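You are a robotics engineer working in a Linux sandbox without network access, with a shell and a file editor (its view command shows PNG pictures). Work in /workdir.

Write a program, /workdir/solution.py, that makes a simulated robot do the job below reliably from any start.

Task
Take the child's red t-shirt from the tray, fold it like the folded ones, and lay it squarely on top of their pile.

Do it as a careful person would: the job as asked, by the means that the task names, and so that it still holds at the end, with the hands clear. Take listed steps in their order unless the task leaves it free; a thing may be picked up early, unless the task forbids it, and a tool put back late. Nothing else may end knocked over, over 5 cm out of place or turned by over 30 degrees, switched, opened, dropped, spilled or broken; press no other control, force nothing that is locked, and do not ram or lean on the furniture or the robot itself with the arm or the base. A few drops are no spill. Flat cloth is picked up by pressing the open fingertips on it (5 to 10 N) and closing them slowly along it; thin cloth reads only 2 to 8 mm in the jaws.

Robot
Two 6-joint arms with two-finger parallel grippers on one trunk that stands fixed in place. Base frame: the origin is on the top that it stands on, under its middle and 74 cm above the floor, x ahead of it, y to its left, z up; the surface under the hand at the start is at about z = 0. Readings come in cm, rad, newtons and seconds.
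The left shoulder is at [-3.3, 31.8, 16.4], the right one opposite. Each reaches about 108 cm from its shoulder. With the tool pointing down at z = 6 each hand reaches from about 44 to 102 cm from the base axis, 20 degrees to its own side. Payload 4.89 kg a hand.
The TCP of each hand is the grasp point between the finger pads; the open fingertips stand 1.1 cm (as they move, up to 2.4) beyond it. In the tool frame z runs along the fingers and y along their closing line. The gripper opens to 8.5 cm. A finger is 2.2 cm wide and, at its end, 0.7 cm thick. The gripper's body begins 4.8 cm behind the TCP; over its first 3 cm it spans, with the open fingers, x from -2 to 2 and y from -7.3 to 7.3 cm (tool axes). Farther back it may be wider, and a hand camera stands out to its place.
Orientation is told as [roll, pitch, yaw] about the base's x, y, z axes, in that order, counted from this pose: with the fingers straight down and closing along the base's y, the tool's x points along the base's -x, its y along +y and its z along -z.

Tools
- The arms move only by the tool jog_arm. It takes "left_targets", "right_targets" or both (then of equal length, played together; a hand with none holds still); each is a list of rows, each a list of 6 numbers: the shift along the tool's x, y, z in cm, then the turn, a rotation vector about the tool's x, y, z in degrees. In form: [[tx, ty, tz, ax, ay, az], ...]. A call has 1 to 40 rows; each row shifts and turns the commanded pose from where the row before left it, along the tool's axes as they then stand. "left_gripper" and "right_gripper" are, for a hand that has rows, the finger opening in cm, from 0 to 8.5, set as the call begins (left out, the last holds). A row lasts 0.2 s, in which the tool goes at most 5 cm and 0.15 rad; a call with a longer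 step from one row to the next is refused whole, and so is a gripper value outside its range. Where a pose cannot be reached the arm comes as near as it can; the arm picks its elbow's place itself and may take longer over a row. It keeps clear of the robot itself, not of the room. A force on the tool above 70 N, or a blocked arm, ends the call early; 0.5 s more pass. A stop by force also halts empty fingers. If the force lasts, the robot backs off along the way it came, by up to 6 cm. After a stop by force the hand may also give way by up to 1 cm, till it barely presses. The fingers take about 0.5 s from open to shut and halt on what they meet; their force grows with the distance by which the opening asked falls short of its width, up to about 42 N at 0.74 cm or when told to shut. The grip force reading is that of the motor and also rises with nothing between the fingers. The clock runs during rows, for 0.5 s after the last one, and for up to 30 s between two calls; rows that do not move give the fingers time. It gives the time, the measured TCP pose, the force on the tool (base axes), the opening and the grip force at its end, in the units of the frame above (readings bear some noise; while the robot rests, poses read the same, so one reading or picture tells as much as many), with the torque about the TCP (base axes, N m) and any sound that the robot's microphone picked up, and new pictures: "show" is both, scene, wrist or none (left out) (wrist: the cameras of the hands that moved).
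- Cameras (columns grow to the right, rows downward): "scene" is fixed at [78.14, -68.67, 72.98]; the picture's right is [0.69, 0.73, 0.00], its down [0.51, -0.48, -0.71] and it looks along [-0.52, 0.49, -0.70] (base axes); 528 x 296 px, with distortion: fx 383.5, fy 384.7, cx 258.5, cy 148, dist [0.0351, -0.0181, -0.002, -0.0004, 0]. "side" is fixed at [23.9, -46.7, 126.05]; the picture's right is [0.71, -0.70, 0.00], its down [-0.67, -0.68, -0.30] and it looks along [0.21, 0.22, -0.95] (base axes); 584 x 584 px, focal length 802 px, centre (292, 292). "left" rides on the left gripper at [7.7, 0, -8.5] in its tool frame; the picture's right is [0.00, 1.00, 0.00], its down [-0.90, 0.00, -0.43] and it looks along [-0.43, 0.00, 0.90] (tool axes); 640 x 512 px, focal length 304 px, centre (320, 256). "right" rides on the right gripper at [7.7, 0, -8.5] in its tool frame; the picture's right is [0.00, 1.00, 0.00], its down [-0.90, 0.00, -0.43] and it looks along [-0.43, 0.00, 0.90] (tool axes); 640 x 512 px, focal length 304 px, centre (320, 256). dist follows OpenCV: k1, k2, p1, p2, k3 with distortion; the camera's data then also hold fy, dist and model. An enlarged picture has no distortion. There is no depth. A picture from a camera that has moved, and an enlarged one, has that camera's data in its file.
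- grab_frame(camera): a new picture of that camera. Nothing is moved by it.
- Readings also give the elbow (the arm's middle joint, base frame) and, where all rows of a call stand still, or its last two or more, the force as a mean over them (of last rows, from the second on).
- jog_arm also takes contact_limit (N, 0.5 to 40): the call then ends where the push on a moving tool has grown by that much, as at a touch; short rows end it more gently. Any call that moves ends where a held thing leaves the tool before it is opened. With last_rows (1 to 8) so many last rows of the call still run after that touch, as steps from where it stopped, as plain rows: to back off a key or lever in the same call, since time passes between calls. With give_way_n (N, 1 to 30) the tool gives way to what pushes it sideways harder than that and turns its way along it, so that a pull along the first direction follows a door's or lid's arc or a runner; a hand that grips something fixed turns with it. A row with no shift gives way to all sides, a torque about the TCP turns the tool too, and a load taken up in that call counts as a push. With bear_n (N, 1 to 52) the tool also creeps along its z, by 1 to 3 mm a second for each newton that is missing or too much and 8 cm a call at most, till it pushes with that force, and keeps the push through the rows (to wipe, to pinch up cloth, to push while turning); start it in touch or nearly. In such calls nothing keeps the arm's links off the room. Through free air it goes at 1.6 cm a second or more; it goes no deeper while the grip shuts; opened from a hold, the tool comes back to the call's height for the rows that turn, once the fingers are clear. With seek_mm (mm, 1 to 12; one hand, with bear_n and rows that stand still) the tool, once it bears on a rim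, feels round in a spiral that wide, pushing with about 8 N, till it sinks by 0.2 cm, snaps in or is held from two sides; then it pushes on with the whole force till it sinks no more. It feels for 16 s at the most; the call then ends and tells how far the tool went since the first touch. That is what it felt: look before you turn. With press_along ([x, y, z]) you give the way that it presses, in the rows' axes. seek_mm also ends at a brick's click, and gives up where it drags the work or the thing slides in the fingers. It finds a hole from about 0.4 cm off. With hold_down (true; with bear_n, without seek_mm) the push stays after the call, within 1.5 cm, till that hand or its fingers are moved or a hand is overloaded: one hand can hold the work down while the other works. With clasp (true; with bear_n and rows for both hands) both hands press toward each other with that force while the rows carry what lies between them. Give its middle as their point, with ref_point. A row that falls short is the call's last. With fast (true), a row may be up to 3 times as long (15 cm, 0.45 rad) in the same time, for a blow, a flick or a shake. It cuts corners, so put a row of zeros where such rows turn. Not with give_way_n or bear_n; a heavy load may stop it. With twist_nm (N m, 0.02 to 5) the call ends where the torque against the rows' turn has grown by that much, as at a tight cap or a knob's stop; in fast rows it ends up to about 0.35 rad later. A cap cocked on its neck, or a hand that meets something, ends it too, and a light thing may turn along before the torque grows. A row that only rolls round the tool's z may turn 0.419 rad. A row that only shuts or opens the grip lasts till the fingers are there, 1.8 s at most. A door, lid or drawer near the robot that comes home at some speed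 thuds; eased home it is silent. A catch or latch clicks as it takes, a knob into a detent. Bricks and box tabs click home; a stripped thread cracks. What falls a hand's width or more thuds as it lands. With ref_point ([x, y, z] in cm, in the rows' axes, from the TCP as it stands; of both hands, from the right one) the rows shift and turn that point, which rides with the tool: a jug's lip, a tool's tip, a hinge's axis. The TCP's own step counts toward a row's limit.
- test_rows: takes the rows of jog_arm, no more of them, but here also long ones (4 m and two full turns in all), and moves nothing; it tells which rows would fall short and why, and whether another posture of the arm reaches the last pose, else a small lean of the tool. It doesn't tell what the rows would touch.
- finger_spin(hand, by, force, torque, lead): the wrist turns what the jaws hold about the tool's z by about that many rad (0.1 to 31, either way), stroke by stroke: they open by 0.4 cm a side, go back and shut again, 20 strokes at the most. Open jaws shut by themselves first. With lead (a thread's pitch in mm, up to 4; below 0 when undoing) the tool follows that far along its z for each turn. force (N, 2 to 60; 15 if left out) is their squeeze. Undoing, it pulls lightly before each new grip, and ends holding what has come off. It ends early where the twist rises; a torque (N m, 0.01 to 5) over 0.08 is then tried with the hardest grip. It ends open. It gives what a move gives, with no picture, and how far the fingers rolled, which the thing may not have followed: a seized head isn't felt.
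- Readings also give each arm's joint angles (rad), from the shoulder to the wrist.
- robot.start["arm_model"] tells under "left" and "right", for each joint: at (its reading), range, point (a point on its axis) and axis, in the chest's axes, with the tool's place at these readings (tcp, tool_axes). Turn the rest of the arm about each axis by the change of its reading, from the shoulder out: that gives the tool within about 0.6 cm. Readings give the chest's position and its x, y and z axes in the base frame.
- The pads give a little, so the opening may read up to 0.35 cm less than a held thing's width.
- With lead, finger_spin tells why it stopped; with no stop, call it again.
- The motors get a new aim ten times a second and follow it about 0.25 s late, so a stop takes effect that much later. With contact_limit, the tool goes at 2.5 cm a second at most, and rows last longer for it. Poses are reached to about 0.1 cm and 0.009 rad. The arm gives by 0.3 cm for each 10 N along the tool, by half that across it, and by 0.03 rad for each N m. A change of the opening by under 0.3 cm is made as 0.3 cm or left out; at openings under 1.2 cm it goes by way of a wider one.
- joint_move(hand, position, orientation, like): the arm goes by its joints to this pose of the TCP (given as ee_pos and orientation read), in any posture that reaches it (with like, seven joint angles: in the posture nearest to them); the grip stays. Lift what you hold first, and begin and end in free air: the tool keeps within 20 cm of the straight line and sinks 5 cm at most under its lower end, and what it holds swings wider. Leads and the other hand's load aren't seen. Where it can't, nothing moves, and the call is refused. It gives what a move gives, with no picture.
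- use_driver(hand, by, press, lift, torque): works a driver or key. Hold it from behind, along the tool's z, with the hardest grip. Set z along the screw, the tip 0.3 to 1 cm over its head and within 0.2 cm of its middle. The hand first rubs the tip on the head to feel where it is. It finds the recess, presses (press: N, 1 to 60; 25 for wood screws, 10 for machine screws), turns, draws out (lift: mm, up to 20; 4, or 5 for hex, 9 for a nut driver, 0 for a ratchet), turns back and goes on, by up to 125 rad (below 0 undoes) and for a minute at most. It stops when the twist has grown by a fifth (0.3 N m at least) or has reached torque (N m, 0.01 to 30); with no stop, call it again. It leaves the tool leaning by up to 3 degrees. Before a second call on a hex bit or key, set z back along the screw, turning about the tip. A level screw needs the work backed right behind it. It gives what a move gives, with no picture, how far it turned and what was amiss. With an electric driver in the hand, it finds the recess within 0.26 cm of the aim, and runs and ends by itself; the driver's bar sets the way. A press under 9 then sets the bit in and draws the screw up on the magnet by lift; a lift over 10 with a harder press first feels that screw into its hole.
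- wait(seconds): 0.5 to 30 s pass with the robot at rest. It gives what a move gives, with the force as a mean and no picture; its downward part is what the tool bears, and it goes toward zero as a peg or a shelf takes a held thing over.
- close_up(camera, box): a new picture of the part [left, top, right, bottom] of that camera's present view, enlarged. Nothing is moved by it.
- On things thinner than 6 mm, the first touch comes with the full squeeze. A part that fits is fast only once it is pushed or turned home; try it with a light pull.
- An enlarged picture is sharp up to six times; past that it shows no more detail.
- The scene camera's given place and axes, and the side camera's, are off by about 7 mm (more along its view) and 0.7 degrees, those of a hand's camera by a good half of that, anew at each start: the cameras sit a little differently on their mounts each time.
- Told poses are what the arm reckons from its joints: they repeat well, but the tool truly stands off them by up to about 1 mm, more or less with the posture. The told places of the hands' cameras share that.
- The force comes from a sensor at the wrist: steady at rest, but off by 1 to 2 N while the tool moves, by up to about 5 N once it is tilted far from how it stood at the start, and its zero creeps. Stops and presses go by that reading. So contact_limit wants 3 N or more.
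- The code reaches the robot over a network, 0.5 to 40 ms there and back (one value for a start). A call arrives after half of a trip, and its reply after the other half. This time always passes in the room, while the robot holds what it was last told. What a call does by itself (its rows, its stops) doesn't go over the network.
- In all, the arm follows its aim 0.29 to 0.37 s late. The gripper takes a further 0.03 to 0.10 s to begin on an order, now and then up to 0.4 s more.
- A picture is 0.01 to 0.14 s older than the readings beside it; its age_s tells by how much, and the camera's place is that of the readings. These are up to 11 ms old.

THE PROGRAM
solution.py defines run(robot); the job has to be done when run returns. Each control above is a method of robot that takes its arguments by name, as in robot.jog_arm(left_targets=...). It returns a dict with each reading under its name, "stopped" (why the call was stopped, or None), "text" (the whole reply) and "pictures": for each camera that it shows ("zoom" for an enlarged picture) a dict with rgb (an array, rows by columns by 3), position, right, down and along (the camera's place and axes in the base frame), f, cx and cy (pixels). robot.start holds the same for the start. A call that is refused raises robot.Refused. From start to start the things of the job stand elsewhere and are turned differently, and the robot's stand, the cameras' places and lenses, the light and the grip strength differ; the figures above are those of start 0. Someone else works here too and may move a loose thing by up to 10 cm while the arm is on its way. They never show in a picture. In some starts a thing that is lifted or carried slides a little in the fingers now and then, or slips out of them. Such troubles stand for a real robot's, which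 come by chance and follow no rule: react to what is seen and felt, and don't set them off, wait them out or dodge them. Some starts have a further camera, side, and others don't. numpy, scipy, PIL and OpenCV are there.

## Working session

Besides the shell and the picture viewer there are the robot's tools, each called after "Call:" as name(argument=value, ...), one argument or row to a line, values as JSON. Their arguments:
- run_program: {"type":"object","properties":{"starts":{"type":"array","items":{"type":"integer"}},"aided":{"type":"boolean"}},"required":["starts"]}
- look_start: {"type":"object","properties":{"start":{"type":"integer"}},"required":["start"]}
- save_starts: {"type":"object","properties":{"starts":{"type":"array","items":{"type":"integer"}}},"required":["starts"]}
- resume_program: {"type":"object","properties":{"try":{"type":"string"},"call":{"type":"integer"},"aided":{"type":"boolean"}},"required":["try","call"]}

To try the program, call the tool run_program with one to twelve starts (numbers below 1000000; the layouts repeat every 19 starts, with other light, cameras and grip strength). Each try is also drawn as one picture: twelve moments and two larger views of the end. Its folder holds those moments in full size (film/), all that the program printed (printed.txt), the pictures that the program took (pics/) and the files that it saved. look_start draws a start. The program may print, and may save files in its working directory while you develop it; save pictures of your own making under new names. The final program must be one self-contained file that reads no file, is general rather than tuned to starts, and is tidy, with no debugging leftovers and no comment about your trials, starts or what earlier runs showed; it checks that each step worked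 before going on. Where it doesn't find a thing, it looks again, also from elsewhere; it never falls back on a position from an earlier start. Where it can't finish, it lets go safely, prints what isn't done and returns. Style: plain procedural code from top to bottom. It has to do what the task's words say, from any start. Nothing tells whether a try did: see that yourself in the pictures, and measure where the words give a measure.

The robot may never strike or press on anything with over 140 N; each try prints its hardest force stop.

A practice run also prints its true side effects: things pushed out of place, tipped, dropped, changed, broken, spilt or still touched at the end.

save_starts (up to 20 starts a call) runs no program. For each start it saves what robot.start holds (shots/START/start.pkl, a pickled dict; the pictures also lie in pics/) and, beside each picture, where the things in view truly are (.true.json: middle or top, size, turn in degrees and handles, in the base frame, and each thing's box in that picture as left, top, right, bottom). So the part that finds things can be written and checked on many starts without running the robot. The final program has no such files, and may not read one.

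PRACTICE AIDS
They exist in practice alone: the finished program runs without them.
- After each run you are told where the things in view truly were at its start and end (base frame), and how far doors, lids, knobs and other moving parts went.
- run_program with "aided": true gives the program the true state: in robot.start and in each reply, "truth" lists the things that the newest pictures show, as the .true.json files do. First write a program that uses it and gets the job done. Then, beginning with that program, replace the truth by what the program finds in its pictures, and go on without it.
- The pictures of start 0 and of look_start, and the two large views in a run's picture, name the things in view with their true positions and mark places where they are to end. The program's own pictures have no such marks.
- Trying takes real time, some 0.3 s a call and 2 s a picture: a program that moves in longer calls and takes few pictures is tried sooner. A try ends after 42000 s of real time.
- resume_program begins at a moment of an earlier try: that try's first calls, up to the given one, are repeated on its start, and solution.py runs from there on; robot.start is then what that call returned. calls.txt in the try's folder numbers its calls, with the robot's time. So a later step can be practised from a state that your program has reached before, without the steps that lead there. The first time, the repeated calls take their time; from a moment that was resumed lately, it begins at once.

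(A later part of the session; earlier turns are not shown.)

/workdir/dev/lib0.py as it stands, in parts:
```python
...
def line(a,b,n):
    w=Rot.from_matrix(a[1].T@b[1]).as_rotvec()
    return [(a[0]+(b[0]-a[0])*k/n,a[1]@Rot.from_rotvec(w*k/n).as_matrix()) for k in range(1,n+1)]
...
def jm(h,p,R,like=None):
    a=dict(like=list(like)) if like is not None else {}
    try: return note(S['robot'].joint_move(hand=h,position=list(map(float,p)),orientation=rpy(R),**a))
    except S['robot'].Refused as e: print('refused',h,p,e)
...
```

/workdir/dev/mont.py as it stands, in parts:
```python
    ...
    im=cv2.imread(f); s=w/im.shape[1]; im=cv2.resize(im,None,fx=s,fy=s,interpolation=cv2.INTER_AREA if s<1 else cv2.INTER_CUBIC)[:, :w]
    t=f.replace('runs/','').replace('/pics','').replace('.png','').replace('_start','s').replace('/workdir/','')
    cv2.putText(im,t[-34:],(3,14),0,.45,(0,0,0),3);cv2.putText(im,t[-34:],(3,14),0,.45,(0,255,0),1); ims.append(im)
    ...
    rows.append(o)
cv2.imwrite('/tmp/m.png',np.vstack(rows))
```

Call:
run_program(
  starts=[9,28,47,66,85,104],
  aided=true,
)

```text
start 9: the program ran to its end; ended at 117 s after 60 calls; force stops 0; side effects: none; picture: runs/008_start9/film.png
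truly, at the start (base frame, cm): small red t-shirt middle [50.2, -37.6, 3.9], its own corners (two of the hem, then the upper outer ends) [[54.7, -36.5, 0.7], [50.5, -36.3, 0.5], [44.7, -31.0, 0.5], [53.4, -47.5, 0.5]], the middle of its top edge [45.0, -39.7, 1.1], 20% lying open; wash tray middle [49.9, -38.3, 1.6], turned 97.0 degrees
truly, at the end (base frame, cm): small red t-shirt middle [30.1, -19.7, 1.4], its own corners (two of the hem, then the upper outer ends) [[21.7, -19.0, 1.1], [35.7, -29.3, 0.8], [23.7, -20.0, 0.1], [47.3, -16.6, 1.5]], the middle of its top edge [30.9, -25.3, 4.8], 31% lying open; wash tray middle [49.9, -38.8, 1.6], turned 97.0 degrees
 (1 is at the shoulder); short by 3.5 cm and 0.07 rad)']
short right 19.5 ['left hand out of reach, approached as far as the arm can: row 1 (row 1: joint 6 at its end (1 is at the shoulder); short by 3.5 cm and 0.07 rad)']
40.7 ('l', [22.77, -12.55, 26.28], 0.0, 31.1, [0.1, -0.3, 0.5]) ('r', [39.13, -34.55, 21.47], 0.0, 29.5, [0.2, -0.2, 0.5]) 541
48.6 ('l', [22.0, 13.36, 3.09], 0.0, 30.9, [0.0, 0.3, 0.3]) ('r', [21.88, -13.54, 3.22], 0.0, 29.6, [1.1, -0.4, 2.5]) 564
  keys [[22.5, -17.9, 1.1], [35.7, -29.6, 0.9], [24.5, -19.2, 0.1], [50.5, -21.5, 0.7]] [29.7, -25.0, 3.9] 0.32
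  keys [[21.7, -19.0, 1.2], [35.7, -29.4, 0.9], [23.8, -20.0, 0.1], [49.7, -19.7, 0.7]] [29.5, -25.3, 3.8] 0.32
57.1 612
64.7 ('l', [26.01, -20.3, 3.39], 0.37, 40.6, [-0.2, -1.3, 5.6]) 714
short left 10.4 ['left hand out of reach, approached as far as the arm can: row 2 (row 2: the arm would meet the other arm; short by 1.9 cm and 0.087 rad)']
65.8 ('l', [25.54, -20.03, 4.41], 0.37, 40.9, [0.5, -0.7, -0.6]) 742
short left 9.0 ['left hand out of reach, approached as far as the arm can: row 1 (row 1: the arm would meet the other arm; short by 3.0 cm and 0.0 rad)']
  keys [[21.7, -19.0, 1.1], [35.7, -29.4, 0.9], [23.7, -20.0, 0.1], [49.5, -20.2, 0.5]] [30.8, -25.3, 4.9] 0.32
70.6 806
short left 12.9 ['left hand out of reach, approached as far as the arm can: row 11 (row 11: the arm would meet the other arm; short by 0.9 cm and 0.017 rad)']
75.9 ('l', [18.0, -15.32, 14.66], 0.0, 30.7, [0.1, -0.4, 0.4]) 811
short left 17.2 ['left hand out of reach, approached as far as the arm can: row 1 (row 1: the arm would meet the other arm; short by 1.9 cm and 0.052 rad)']
76.8 ('l', [18.0, -15.32, 14.66], 0.0, 30.7, [0.3, -0.4, 0.4]) 812
  keys [[21.7, -19.0, 1.1], [35.7, -29.4, 0.9], [23.7, -20.0, 0.1], [49.5, -20.2, 0.5]] [30.8, -25.3, 4.9] 0.32
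81.4 817
93.6 ('r', [48.59, -18.16, 2.86], 0.61, 18.1, [-1.3, -0.4, 5.7]) 980
95.6 ('r', [42.34, -13.63, 2.89], 0.51, 41.0, [2.4, -2.4, 5.3]) 1029
  keys [[21.7, -19.0, 1.1], [35.7, -29.4, 0.8], [23.7, -20.0, 0.1], [47.3, -16.6, 1.5]] [30.9, -25.3, 4.8] 0.31
101.4 1099
109.2 ('r', [39.54, -35.36, 2.82], 0.0, 31.5, [0.6, -0.1, 7.5]) 1121
stopped stopped in row 3 (right hand): the held thing left the tool; the commanded pose is now the measured one
short right 12.6 []
110.2 ('r', [38.57, -34.66, 5.23], 0.0, 30.1, [0.6, -0.4, -0.2]) 1122
  keys [[21.7, -19.0, 1.1], [35.7, -29.3, 0.8], [23.7, -20.0, 0.1], [47.3, -16.6, 1.5]] [30.9, -25.3, 4.8] 0.31
117.2 1135

start 28: the program ran to its end; ended at 119 s after 60 calls; force stops 0; side effects: none; picture: runs/008_start28/film.png
truly, at the start (base frame, cm): small red t-shirt middle [50.1, -37.6, 3.9], its own corners (two of the hem, then the upper outer ends) [[54.7, -36.5, 0.7], [50.5, -36.3, 0.5], [44.7, -31.0, 0.5], [53.4, -47.5, 0.5]], the middle of its top edge [45.0, -39.7, 1.1], 20% lying open; folded t-shirt middle [51.5, 35.0, 3.9], turned 93.0 degrees; wash tray middle [49.8, -38.3, 1.6], turned 97.0 degrees
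truly, at the end (base frame, cm): small red t-shirt middle [43.5, -0.7, 1.4], its own corners (two of the hem, then the upper outer ends) [[24.1, -8.8, 1.1], [30.0, 13.5, 1.5], [50.0, -4.9, 2.2], [50.1, -1.9, 4.4]], the middle of its top edge [42.8, 2.3, 0.8], 40% lying open; wash tray middle [49.8, -38.3, 1.6], turned 97.0 degrees
0.0 0
8.2 ('r', [56.11, -45.81, 3.05], 0.41, 26.9, [0.4, 0.2, 4.8]) 81
12.8 ('l', [41.99, -32.85, 3.16], 0.23, 27.0, [1.4, 0.2, 6.8]) 219
17.6 ('l', [22.96, 21.02, 41.82], 0.23, 27.2, [0.2, -0.6, -0.7]) ('r', [23.16, -20.81, 41.83], 0.41, 26.3, [0.7, 0.0, 0.0]) 321
  keys [[18.8, -14.7, 10.0], [20.2, 13.1, 8.5], [22.8, 22.3, 36.5], [22.9, -21.5, 37.6]] [18.8, 1.6, 30.0] 0.17
22.1 ('l', [52.93, 20.4, 3.13], 0.23, 26.6, [-0.1, 0.3, -0.1]) ('r', [52.93, -20.62, 3.13], 0.41, 26.7, [-0.4, -0.9, 1.1]) 404
  keys [[24.1, -16.5, 1.1], [23.5, 13.2, 0.7], [50.5, 22.1, 0.3], [51.7, -21.8, 0.1]] [41.7, 1.7, 0.6] 0.69
  keys [[24.1, -16.5, 1.1], [23.5, 13.2, 0.7], [49.5, 22.3, 0.4], [50.6, -22.1, 0.1]] [41.7, 1.7, 0.6] 0.7
28.9 436
36.4 ('l', [57.04, 12.02, 2.33], 0.0, 20.3, [-1.1, 0.7, 4.2]) ('r', [57.51, -14.0, 2.39], 0.0, 22.1, [-1.8, -0.3, 4.8]) 454
43.8 ('l', [59.02, 13.02, 2.76], 0.0, 20.6, [-0.6, 0.3, -0.1]) ('r', [59.04, -12.99, 2.79], 0.0, 21.6, [-0.3, -0.3, 0.0]) 463
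  keys [[24.1, -16.5, 1.1], [23.5, 13.2, 0.7], [49.5, 22.3, 0.4], [50.6, -22.1, 0.1]] [41.7, 1.7, 0.6] 0.7
  keys [[24.1, -16.5, 1.1], [23.5, 13.2, 0.7], [49.5, 22.3, 0.4], [50.6, -22.1, 0.1]] [41.7, 1.7, 0.6] 0.7
52.1 471
62.5 ('l', [48.63, 20.19, 2.69], 0.43, 6.6, [0.6, -1.0, 5.4]) 610
66.5 ('l', [49.08, -5.54, 2.88], 0.41, 5.6, [-1.2, 1.2, 8.2]) 696
  keys [[25.1, -16.0, 0.9], [29.6, 12.5, 2.1], [49.7, -7.6, 3.0], [51.0, -20.9, 0.1]] [42.2, 2.2, 0.6] 0.5
71.7 765
77.5 ('l', [25.94, 13.54, 2.52], 0.0, 21.9, [-0.4, -0.2, 1.6]) 810
80.9 ('l', [26.2, 0.14, 2.77], 0.0, 21.8, [0.2, -1.2, 0.2]) 833
  keys [[24.2, -14.8, 0.9], [29.7, 14.0, 1.4], [49.4, -7.6, 3.0], [51.0, -21.0, 0.1]] [42.2, 2.3, 0.6] 0.52
85.3 861
92.6 ('r', [49.85, -18.94, 2.79], 0.49, 27.5, [-0.7, 0.9, 6.1]) 910
96.0 ('r', [49.69, -0.24, 3.16], 0.41, 26.9, [-1.3, -2.3, 15.9]) 991
short left 21.9 ['left hand out of reach, approached as far as the arm can: row 5 (row 5: the arm would meet the other arm; short by 4.2 cm and 0.052 rad)']
  keys [[24.2, -9.2, 1.0], [30.0, 13.5, 1.5], [50.0, -4.9, 2.2], [50.2, -1.8, 4.4]] [42.7, 2.3, 0.8] 0.4
101.3 1102
107.8 ('r', [26.55, -16.81, 2.44], 0.0, 21.0, [0.1, 0.0, 0.4]) 1108
111.2 ('r', [26.31, -3.37, 2.99], 0.0, 21.3, [-1.2, 2.3, 0.4]) 1114
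  keys [[24.1, -8.8, 1.1], [30.0, 13.5, 1.5], [50.0, -4.9, 2.2], [50.1, -1.9, 4.4]] [42.8, 2.3, 0.8] 0.4
119.2 1159

start 47: the program ran to its end; ended at 112 s after 60 calls; force stops 0; side effects: none; picture: runs/008_start47/film.png
truly, at the start (base frame, cm): small red t-shirt middle [50.2, -37.6, 3.9], its own corners (two of the hem, then the upper outer ends) [[54.7, -36.5, 0.7], [50.5, -36.3, 0.5], [44.7, -31.0, 0.5], [53.4, -47.5, 0.5]], the middle of its top edge [45.0, -39.7, 1.1], 20% lying open; wash tray middle [49.9, -38.3, 1.6], turned 97.0 degrees
truly, at the end (base frame, cm): small red t-shirt middle [31.8, -15.5, 1.5], its own corners (two of the hem, then the upper outer ends) [[26.1, -14.5, 0.8], [34.7, -23.9, 0.9], [20.8, -11.6, 0.1], [50.6, -17.8, 0.9]], the middle of its top edge [29.5, -18.9, 2.4], 31% lying open; wash tray middle [49.1, -38.3, 1.6], turned 97.0 degrees
rm would meet the robot's body; short by 0.9 cm and 0.035 rad)"]
short right 15.9 ["right hand out of reach, approached as far as the arm can: row 8 (row 8: the arm would meet the robot's body; short by 0.9 cm and 0.035 rad)"]
short left 39.0 ["right hand out of reach, approached as far as the arm can: row 1 (row 1: the arm would meet the robot's body; short by 2.1 cm and 0.035 rad)"]
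short right 29.3 ["right hand out of reach, approached as far as the arm can: row 1 (row 1: the arm would meet the robot's body; short by 2.1 cm and 0.035 rad)"]
34.7 ('l', [19.03, -19.98, 30.42], 0.0, 25.2, [0.5, -0.2, 0.4]) ('r', [24.98, -44.99, 26.97], 0.0, 25.2, [-0.1, -0.3, 0.5]) 412
43.1 ('l', [59.02, 9.49, 3.02], 0.0, 25.1, [1.4, 0.8, -0.1]) ('r', [59.0, -9.55, 3.0], 0.0, 24.7, [-0.3, -0.5, 0.8]) 422
  keys [[26.2, -15.5, 1.6], [34.4, -24.8, 1.0], [23.8, -14.3, 0.1], [50.8, -20.5, 0.6]] [29.0, -19.1, 3.3] 0.3
  keys [[26.2, -15.5, 1.6], [34.4, -24.8, 1.0], [23.8, -14.3, 0.1], [50.8, -20.5, 0.6]] [29.0, -19.1, 3.3] 0.3
50.9 430
57.3 ('l', [18.28, -10.4, 2.86], 0.24, 30.5, [1.0, 0.3, 6.1]) 480
60.8 ('l', [27.22, -20.4, 3.09], 0.24, 30.5, [-0.5, 1.8, 14.2]) 553
short left 7.8 ['left hand out of reach, approached as far as the arm can: row 1 (row 1: the arm would meet the other arm; short by 1.4 cm and 0.0 rad)']
short left 45.4 ['left hand out of reach, approached as far as the arm can: row 1 (row 1: the arm would meet the other arm; short by 3.6 cm and 0.07 rad)']
  keys [[28.5, -18.5, 0.6], [37.5, -26.5, 0.8], [22.7, -16.0, 0.1], [52.3, -19.0, 0.6]] [32.2, -22.7, 1.7] 0.25
66.0 680
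70.9 ('l', [25.91, -15.24, 3.09], 0.87, 30.3, [0.9, -0.1, 7.2]) 796
73.0 ('l', [21.55, -10.22, 2.87], 0.81, 29.7, [-0.7, 1.2, 0.8]) 847
  keys [[24.8, -14.8, 0.8], [34.2, -23.2, 1.0], [20.3, -11.7, 0.1], [49.3, -16.5, 0.7]] [28.2, -18.8, 2.4] 0.3
77.8 905
85.3 ('r', [38.51, -33.24, 2.79], 0.0, 21.6, [-1.6, -0.4, 7.7]) 913
stopped stopped in row 3 (right hand): the held thing left the tool; the commanded pose is now the measured one
short right 12.9 []
86.2 ('r', [37.96, -32.62, 5.02], 0.0, 23.5, [0.4, -0.2, 0.1]) 914
  keys [[24.8, -14.8, 0.8], [34.2, -23.2, 1.0], [20.3, -11.7, 0.1], [49.3, -16.5, 0.7]] [28.2, -18.8, 2.4] 0.3
91.1 919
102.7 ('r', [48.72, -14.3, 2.9], 0.72, 14.4, [-0.7, -0.8, 6.2]) 1092
104.7 ('r', [51.54, -17.48, 2.89], 0.69, 13.2, [0.2, -0.1, 3.5]) 1144
  keys [[26.1, -14.5, 0.8], [34.7, -23.9, 0.9], [20.8, -11.6, 0.1], [50.6, -17.8, 0.9]] [29.5, -18.9, 2.4] 0.31
112.1 1191

start 66: the program ran to its end; ended at 104 s after 50 calls; force stops 0; side effects: none; picture: runs/008_start66/film.png
truly, at the start (base frame, cm): small red t-shirt middle [50.1, -37.6, 3.9], its own corners (two of the hem, then the upper outer ends) [[54.7, -36.5, 0.7], [50.5, -36.3, 0.5], [44.7, -31.0, 0.5], [53.4, -47.5, 0.5]], the middle of its top edge [45.0, -39.7, 1.1], 20% lying open; wash tray middle [49.8, -38.3, 1.6], turned 97.0 degrees; folded t-shirt middle [51.5, 35.0, 3.9], turned 93.0 degrees
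truly, at the end (base frame, cm): small red t-shirt middle [42.8, -1.3, 1.4], its own corners (two of the hem, then the upper outer ends) [[24.3, -11.8, 1.9], [28.5, 12.2, 0.5], [50.7, -2.7, 2.2], [49.4, -2.2, 3.6]], the middle of its top edge [42.2, 2.1, 0.6], 42% lying open; wash tray middle [49.8, -38.3, 1.6], turned 97.0 degrees
0.0 0
12.1 ('r', [56.18, -45.64, 3.1], 0.43, 9.0, [0.2, -0.6, 5.6]) 175
17.2 ('l', [41.84, -32.78, 3.28], 0.24, 31.1, [0.7, -0.5, 5.5]) 315
22.2 ('l', [22.92, 21.17, 41.6], 0.24, 30.5, [0.2, -0.5, -0.6]) ('r', [22.91, -21.05, 41.75], 0.43, 8.9, [0.6, 0.8, -0.1]) 412
  keys [[19.4, -15.6, 9.9], [19.4, 12.5, 8.2], [22.4, 22.8, 36.5], [22.6, -21.5, 37.4]] [18.6, 1.5, 29.7] 0.17
26.7 ('l', [52.93, 20.47, 3.17], 0.24, 30.9, [0.1, 0.1, 0.3]) ('r', [52.85, -20.5, 3.2], 0.43, 9.1, [-0.1, 0.2, 1.3]) 489
  keys [[23.9, -17.1, 0.9], [22.7, 12.7, 0.9], [51.2, 22.2, 1.6], [51.7, -21.6, 0.1]] [41.5, 1.7, 0.6] 0.71
  keys [[23.9, -17.1, 0.9], [22.7, 12.7, 0.9], [50.0, 22.5, 1.5], [50.5, -22.0, 0.1]] [41.5, 1.7, 0.6] 0.72
33.9 519
41.2 ('l', [49.16, 20.38, 2.82], 0.35, 30.7, [-0.9, -0.2, 5.8]) 594
45.3 ('l', [50.14, -5.65, 2.87], 0.35, 30.9, [0.8, 0.1, 8.2]) 684
  keys [[24.8, -16.6, 0.8], [28.2, 12.5, 0.7], [50.6, -3.8, 2.9], [50.4, -21.3, 0.1]] [42.1, 2.1, 0.6] 0.52
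50.8 761
56.4 ('l', [25.04, 13.14, 2.5], 0.0, 22.2, [0.0, -0.2, 0.2]) 787
59.9 ('l', [25.77, -0.46, 2.92], 0.0, 23.0, [1.1, -2.0, 1.2]) 795
  keys [[24.8, -16.6, 0.8], [28.0, 12.3, 0.7], [50.6, -3.7, 2.8], [50.4, -21.3, 0.1]] [42.1, 2.1, 0.6] 0.52
64.6 820
76.7 ('r', [49.2, -19.37, 2.82], 0.49, 7.5, [0.3, 1.1, 5.8]) 964
80.2 ('r', [48.57, -0.03, 3.23], 0.41, 6.2, [0.4, -5.1, 20.2]) 1035
short left 23.3 ['left hand out of reach, approached as far as the arm can: row 4 (row 4: the arm would meet the other arm; short by 1.1 cm and 0.017 rad)']
  keys [[24.4, -12.2, 1.9], [28.5, 12.2, 0.5], [50.7, -2.6, 2.2], [49.4, -2.1, 3.6]] [42.2, 2.1, 0.6] 0.42
86.2 1148
93.0 ('r', [26.43, -17.42, 2.42], 0.0, 23.8, [0.1, -0.3, 3.0]) 1184
96.6 ('r', [25.86, -3.86, 2.84], 0.0, 24.2, [1.4, -0.6, 1.0]) 1197
  keys [[24.3, -11.8, 1.9], [28.5, 12.2, 0.5], [50.7, -2.7, 2.2], [49.4, -2.2, 3.6]] [42.2, 2.1, 0.6] 0.42
104.2 1224

start 85: the program ran to its end; ended at 102 s after 51 calls; force stops 0; side effects: none; picture: runs/008_start85/film.png
truly, at the start (base frame, cm): small red t-shirt middle [50.1, -37.6, 3.9], its own corners (two of the hem, then the upper outer ends) [[54.7, -36.5, 0.7], [50.5, -36.3, 0.5], [44.7, -31.0, 0.5], [53.4, -47.5, 0.5]], the middle of its top edge [45.0, -39.7, 1.1], 20% lying open; wash tray middle [49.8, -38.3, 1.6], turned 97.0 degrees
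truly, at the end (base frame, cm): small red t-shirt middle [42.3, 0.5, 1.5], its own corners (two of the hem, then the upper outer ends) [[23.8, -8.5, 1.6], [28.5, 11.8, 0.2], [43.0, 10.5, 1.3], [48.6, -1.0, 3.9]], the middle of its top edge [42.1, 1.3, 0.6], 40% lying open; wash tray middle [49.8, -38.3, 1.6], turned 97.0 degrees
0.0 0
12.0 ('r', [56.23, -45.72, 3.08], 0.43, 14.5, [0.1, -0.9, 6.2]) 179
17.1 ('l', [41.77, -32.76, 3.34], 0.2, 43.9, [1.5, -1.6, 6.2]) 312
22.0 ('l', [23.07, 21.03, 41.82], 0.2, 44.1, [0.6, -1.4, 0.1]) ('r', [22.89, -21.14, 41.9], 0.4, 14.2, [-0.2, 0.2, 0.4]) 412
  keys [[19.1, -15.3, 10.1], [19.8, 12.4, 8.5], [23.3, 22.5, 36.3], [22.6, -21.6, 37.6]] [19.1, 1.4, 29.9] 0.17
  keys [[22.5, -15.4, 9.7], [23.9, 12.5, 8.1], [23.4, 22.6, 36.3], [22.6, -21.6, 37.6]] [18.6, 1.4, 29.9] 0.19
28.1 ('l', [52.83, 20.36, 3.12], 0.2, 43.6, [-0.6, -0.2, 2.7]) ('r', [52.96, -20.78, 3.23], 0.4, 14.2, [0.1, -0.5, 0.3]) 520
  keys [[24.8, -13.4, 1.2], [24.2, 12.0, 0.2], [51.0, 22.6, 1.7], [51.8, -21.7, 0.1]] [41.6, 1.5, 0.6] 0.68
  keys [[24.8, -13.4, 1.2], [24.2, 12.0, 0.2], [49.5, 22.9, 1.7], [50.7, -22.0, 0.1]] [41.5, 1.5, 0.6] 0.69
35.3 554
41.5 ('l', [41.66, 14.96, 2.71], 0.32, 44.4, [-0.2, -2.6, 7.5]) 601
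45.0 ('l', [41.93, 1.49, 2.8], 0.32, 44.0, [1.9, -2.8, 2.5]) 661
  keys [[25.0, -12.0, 1.0], [28.2, 12.9, 0.2], [42.8, 10.5, 1.7], [50.0, -20.3, 0.1]] [41.4, 2.7, 0.5] 0.51
54.1 782
59.6 ('l', [48.52, 20.83, 3.26], 0.0, 31.9, [-1.4, -1.0, 7.8]) 790
63.7 ('l', [49.02, -4.11, 2.91], 0.0, 32.0, [2.0, -3.4, 0.7]) 804
  keys [[25.0, -12.0, 0.9], [28.2, 12.9, 0.2], [43.6, 10.3, 1.7], [50.2, -20.8, 0.1]] [41.6, 2.4, 0.6] 0.52
68.4 843
76.1 ('r', [42.43, -15.55, 2.63], 0.0, 32.7, [-1.0, -0.1, 5.8]) 893
79.6 ('r', [41.96, -2.1, 2.75], 0.0, 33.1, [-0.6, 1.9, -2.0]) 927
short left 27.0 ['left hand out of reach, approached as far as the arm can: row 3 (row 3: the arm would meet the other arm; short by 0.4 cm and 0.0 rad)']
  keys [[24.7, -13.4, 1.3], [28.7, 11.7, 0.2], [43.5, 9.1, 1.6], [49.9, -22.2, 0.1]] [41.8, 1.1, 0.6] 0.52
83.3 971
90.1 ('r', [49.28, -18.81, 2.82], 0.43, 43.6, [-1.1, -0.1, 5.6]) 1042
93.5 ('r', [48.72, 1.57, 3.09], 0.43, 43.8, [-0.4, -1.9, 9.2]) 1136
  keys [[23.8, -8.5, 1.6], [28.5, 11.8, 0.2], [43.0, 10.5, 1.3], [48.6, -1.0, 3.9]] [42.1, 1.3, 0.6] 0.4
102.3 1230

start 104: the program ran to its end; ended at 120 s after 60 calls; force stops 0; side effects: none; picture: runs/008_start104/film.png
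truly, at the start (base frame, cm): small red t-shirt middle [50.2, -37.6, 3.9], its own corners (two of the hem, then the upper outer ends) [[54.7, -36.5, 0.7], [50.5, -36.3, 0.5], [44.7, -31.0, 0.5], [53.4, -47.5, 0.5]], the middle of its top edge [45.0, -39.7, 1.1], 20% lying open; wash tray middle [49.9, -38.3, 1.6], turned 97.0 degrees
truly, at the end (base frame, cm): small red t-shirt middle [41.0, -2.2, 0.8], its own corners (two of the hem, then the upper outer ends) [[18.2, -8.3, 1.5], [20.4, 0.6, 2.0], [45.2, -1.9, 1.9], [48.9, -10.6, 1.1]], the middle of its top edge [61.4, -1.3, 0.2], 56% lying open; wash tray middle [49.9, -38.3, 1.6], turned 97.0 degrees
0.0 0
8.5 ('r', [56.18, -45.71, 3.02], 0.36, 39.6, [0.9, -0.3, 4.6]) 85
14.1 ('l', [41.88, -32.73, 3.2], 0.24, 39.6, [-0.2, 1.0, 5.4]) 263
19.0 ('l', [23.3, 21.0, 41.86], 0.19, 39.6, [0.4, -1.0, 0.1]) ('r', [22.93, -20.82, 41.76], 0.36, 39.8, [0.3, 0.4, -0.3]) 362
  keys [[19.1, -14.9, 10.0], [20.0, 12.9, 8.5], [22.7, 22.1, 36.6], [22.8, -21.3, 37.6]] [19.5, 1.8, 29.7] 0.17
23.5 ('l', [52.9, 20.66, 3.19], 0.19, 39.6, [-0.5, 0.4, 0.9]) ('r', [53.05, -20.53, 3.27], 0.36, 39.7, [-0.5, 0.3, 0.2]) 449
  keys [[26.2, -16.4, 0.5], [23.3, 13.1, 0.6], [51.0, 22.0, 1.3], [52.0, -21.5, 0.1]] [42.1, 1.9, 0.6] 0.69
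  keys [[26.2, -16.4, 0.5], [23.3, 13.1, 0.6], [49.4, 22.4, 1.2], [51.0, -21.8, 0.1]] [42.1, 1.9, 0.6] 0.7
30.8 485
39.5 ('l', [24.77, 13.57, 2.7], 0.29, 39.7, [0.4, -2.2, 5.3]) ('r', [27.67, -16.66, 2.62], 0.19, 39.9, [0.1, 2.1, 3.5]) 543
47.2 ('l', [22.02, 14.91, 2.88], 0.29, 40.0, [1.1, -0.5, 1.0]) ('r', [21.87, -14.9, 2.81], 0.19, 39.9, [0.9, 1.4, 0.5]) 673
  keys [[18.9, -14.9, 0.2], [20.7, 14.8, 1.0], [50.4, 17.6, 0.1], [50.3, -17.0, 0.1]] [61.9, -0.8, 0.2] 0.93
  keys [[18.7, -14.6, 0.3], [20.7, 14.8, 0.2], [50.4, 17.6, 0.1], [50.3, -17.0, 0.1]] [61.9, -0.8, 0.2] 0.93
54.7 702
61.5 ('l', [23.11, 15.06, 2.66], 0.24, 39.9, [-1.3, 1.4, 6.6]) 747
65.0 ('l', [22.28, 1.7, 2.9], 0.24, 40.1, [-0.1, -0.1, 2.3]) 804
  keys [[18.0, -13.3, 0.7], [20.6, 3.7, 2.5], [46.9, 16.4, 0.1], [49.3, -16.9, 0.1]] [61.5, -0.6, 0.2] 0.8
70.0 829
75.5 ('l', [49.26, 15.64, 2.7], 0.36, 40.6, [-0.1, -0.9, 7.7]) 883
79.0 ('l', [47.93, -2.27, 2.82], 0.36, 39.5, [0.8, 1.1, 4.2]) 944
  keys [[18.0, -13.3, 0.7], [20.8, 2.3, 2.3], [45.2, -1.5, 1.9], [49.3, -16.9, 0.1]] [61.5, -0.8, 0.2] 0.71
83.5 981
91.9 ('r', [20.92, -15.38, 2.55], 0.0, 32.0, [0.5, 0.9, 5.2]) 1033
95.5 ('r', [22.05, -1.84, 2.82], 0.0, 32.8, [2.8, 0.6, -0.5]) 1055
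  keys [[17.9, -14.8, 0.7], [20.2, 0.9, 2.0], [44.9, -1.8, 1.8], [49.3, -16.9, 0.1]] [61.2, -0.6, 0.2] 0.71
101.3 1088
110.1 ('r', [48.43, -14.97, 2.75], 0.31, 39.7, [-0.5, -0.6, 5.2]) 1176
112.4 ('r', [49.02, -5.95, 2.75], 0.31, 39.7, [2.1, 0.8, 0.1]) 1223
  keys [[18.2, -8.3, 1.5], [20.4, 0.6, 2.0], [45.2, -1.9, 1.9], [48.9, -10.6, 1.1]] [61.4, -1.3, 0.2] 0.56
120.2 1251
```

```bash
cd /workdir; cat > dev/ortho.py <<'E'
#!/usr/bin/env python3
# ortho.py cols px_per_cm half_cm files...: top-down crops centred on the red cloth
import sys,cv2,numpy as np,json
cols=int(sys.argv[1]); sc=float(sys.argv[2]); half=float(sys.argv[3]); ims=[]
def proj(p,P):
    d=P-np.array(p['position']); x=d@p['right'];y=d@p['down'];z=np.maximum(d@p['along'],1)
    return (x/z*p['f']+p['cx']).astype('f4'),(y/z*p.get('fy',p['f'])+p['cy']).astype('f4')
for f in sys.argv[4:]:
    N=int(2*half*sc)
    if f=='-': ims.append(np.zeros((N,N,3),'u1')); continue
    p=json.load(open(f[:-3]+'json')); im=cv2.imread(f); b,g,r=[im[...,i].astype(float) for i in range(3)]
    m=((r>1.45*g)&(g<1.25*b+4)&(r>95)).astype('u1'); m=cv2.morphologyEx(m,cv2.MORPH_OPEN,np.ones((5,5)))
    n,l,st,ce=cv2.connectedComponentsWithStats(m); 
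    if n>1: k=1+st[1:,4].argmax(); u,v=st[k,0]+st[k,2]/2,st[k,1]+st[k,3]/2
    else: u,v=p['cx'],p['cy']
    ray=np.array(p['along'])+np.array(p['right'])*(u-p['cx'])/p['f']+np.array(p['down'])*(v-p['cy'])/p['f']; c=p['position']-ray*(p['position'][2]-1)/ray[2]
    t=half-np.arange(N)/sc; P=np.stack(np.broadcast_arrays(c[0]+t[:,None],c[1]+t[None,:],.7),-1)
    o=cv2.remap(im,*proj(p,P),cv2.INTER_CUBIC)
    for k in range(0,N,int(10*sc)): cv2.line(o,(k,N-6),(k,N),(255,255,255),1); cv2.line(o,(0,k),(6,k),(255,255,255),1)
    s=f.replace('runs/','').replace('/pics','').replace('.png','').replace('_start','s').replace('/workdir/','')+' %d,%d'%(c[0],c[1])
    cv2.putText(o,s,(3,14),0,.42,(0,0,0),3);cv2.putText(o,s,(3,14),0,.42,(0,255,0),1); ims.append(o)
while len(ims)%cols: ims.append(0*ims[0])
cv2.imwrite('/tmp/m.png',np.vstack([np.hstack(ims[i:i+cols]) for i in range(0,len(ims),cols)]))
E
chmod +x dev/ortho.py; L=""; for s in 9 28 47 104 66 85; do a=$(ls runs/008_start$s/pics/*left.png | grep -v 000_); L="$L $a"; for i in $(seq $(echo $a | wc -w) 5); do L="$L -"; done; done; dev/ortho.py 6 5.4 28 $L
```

```text
(no output)
```

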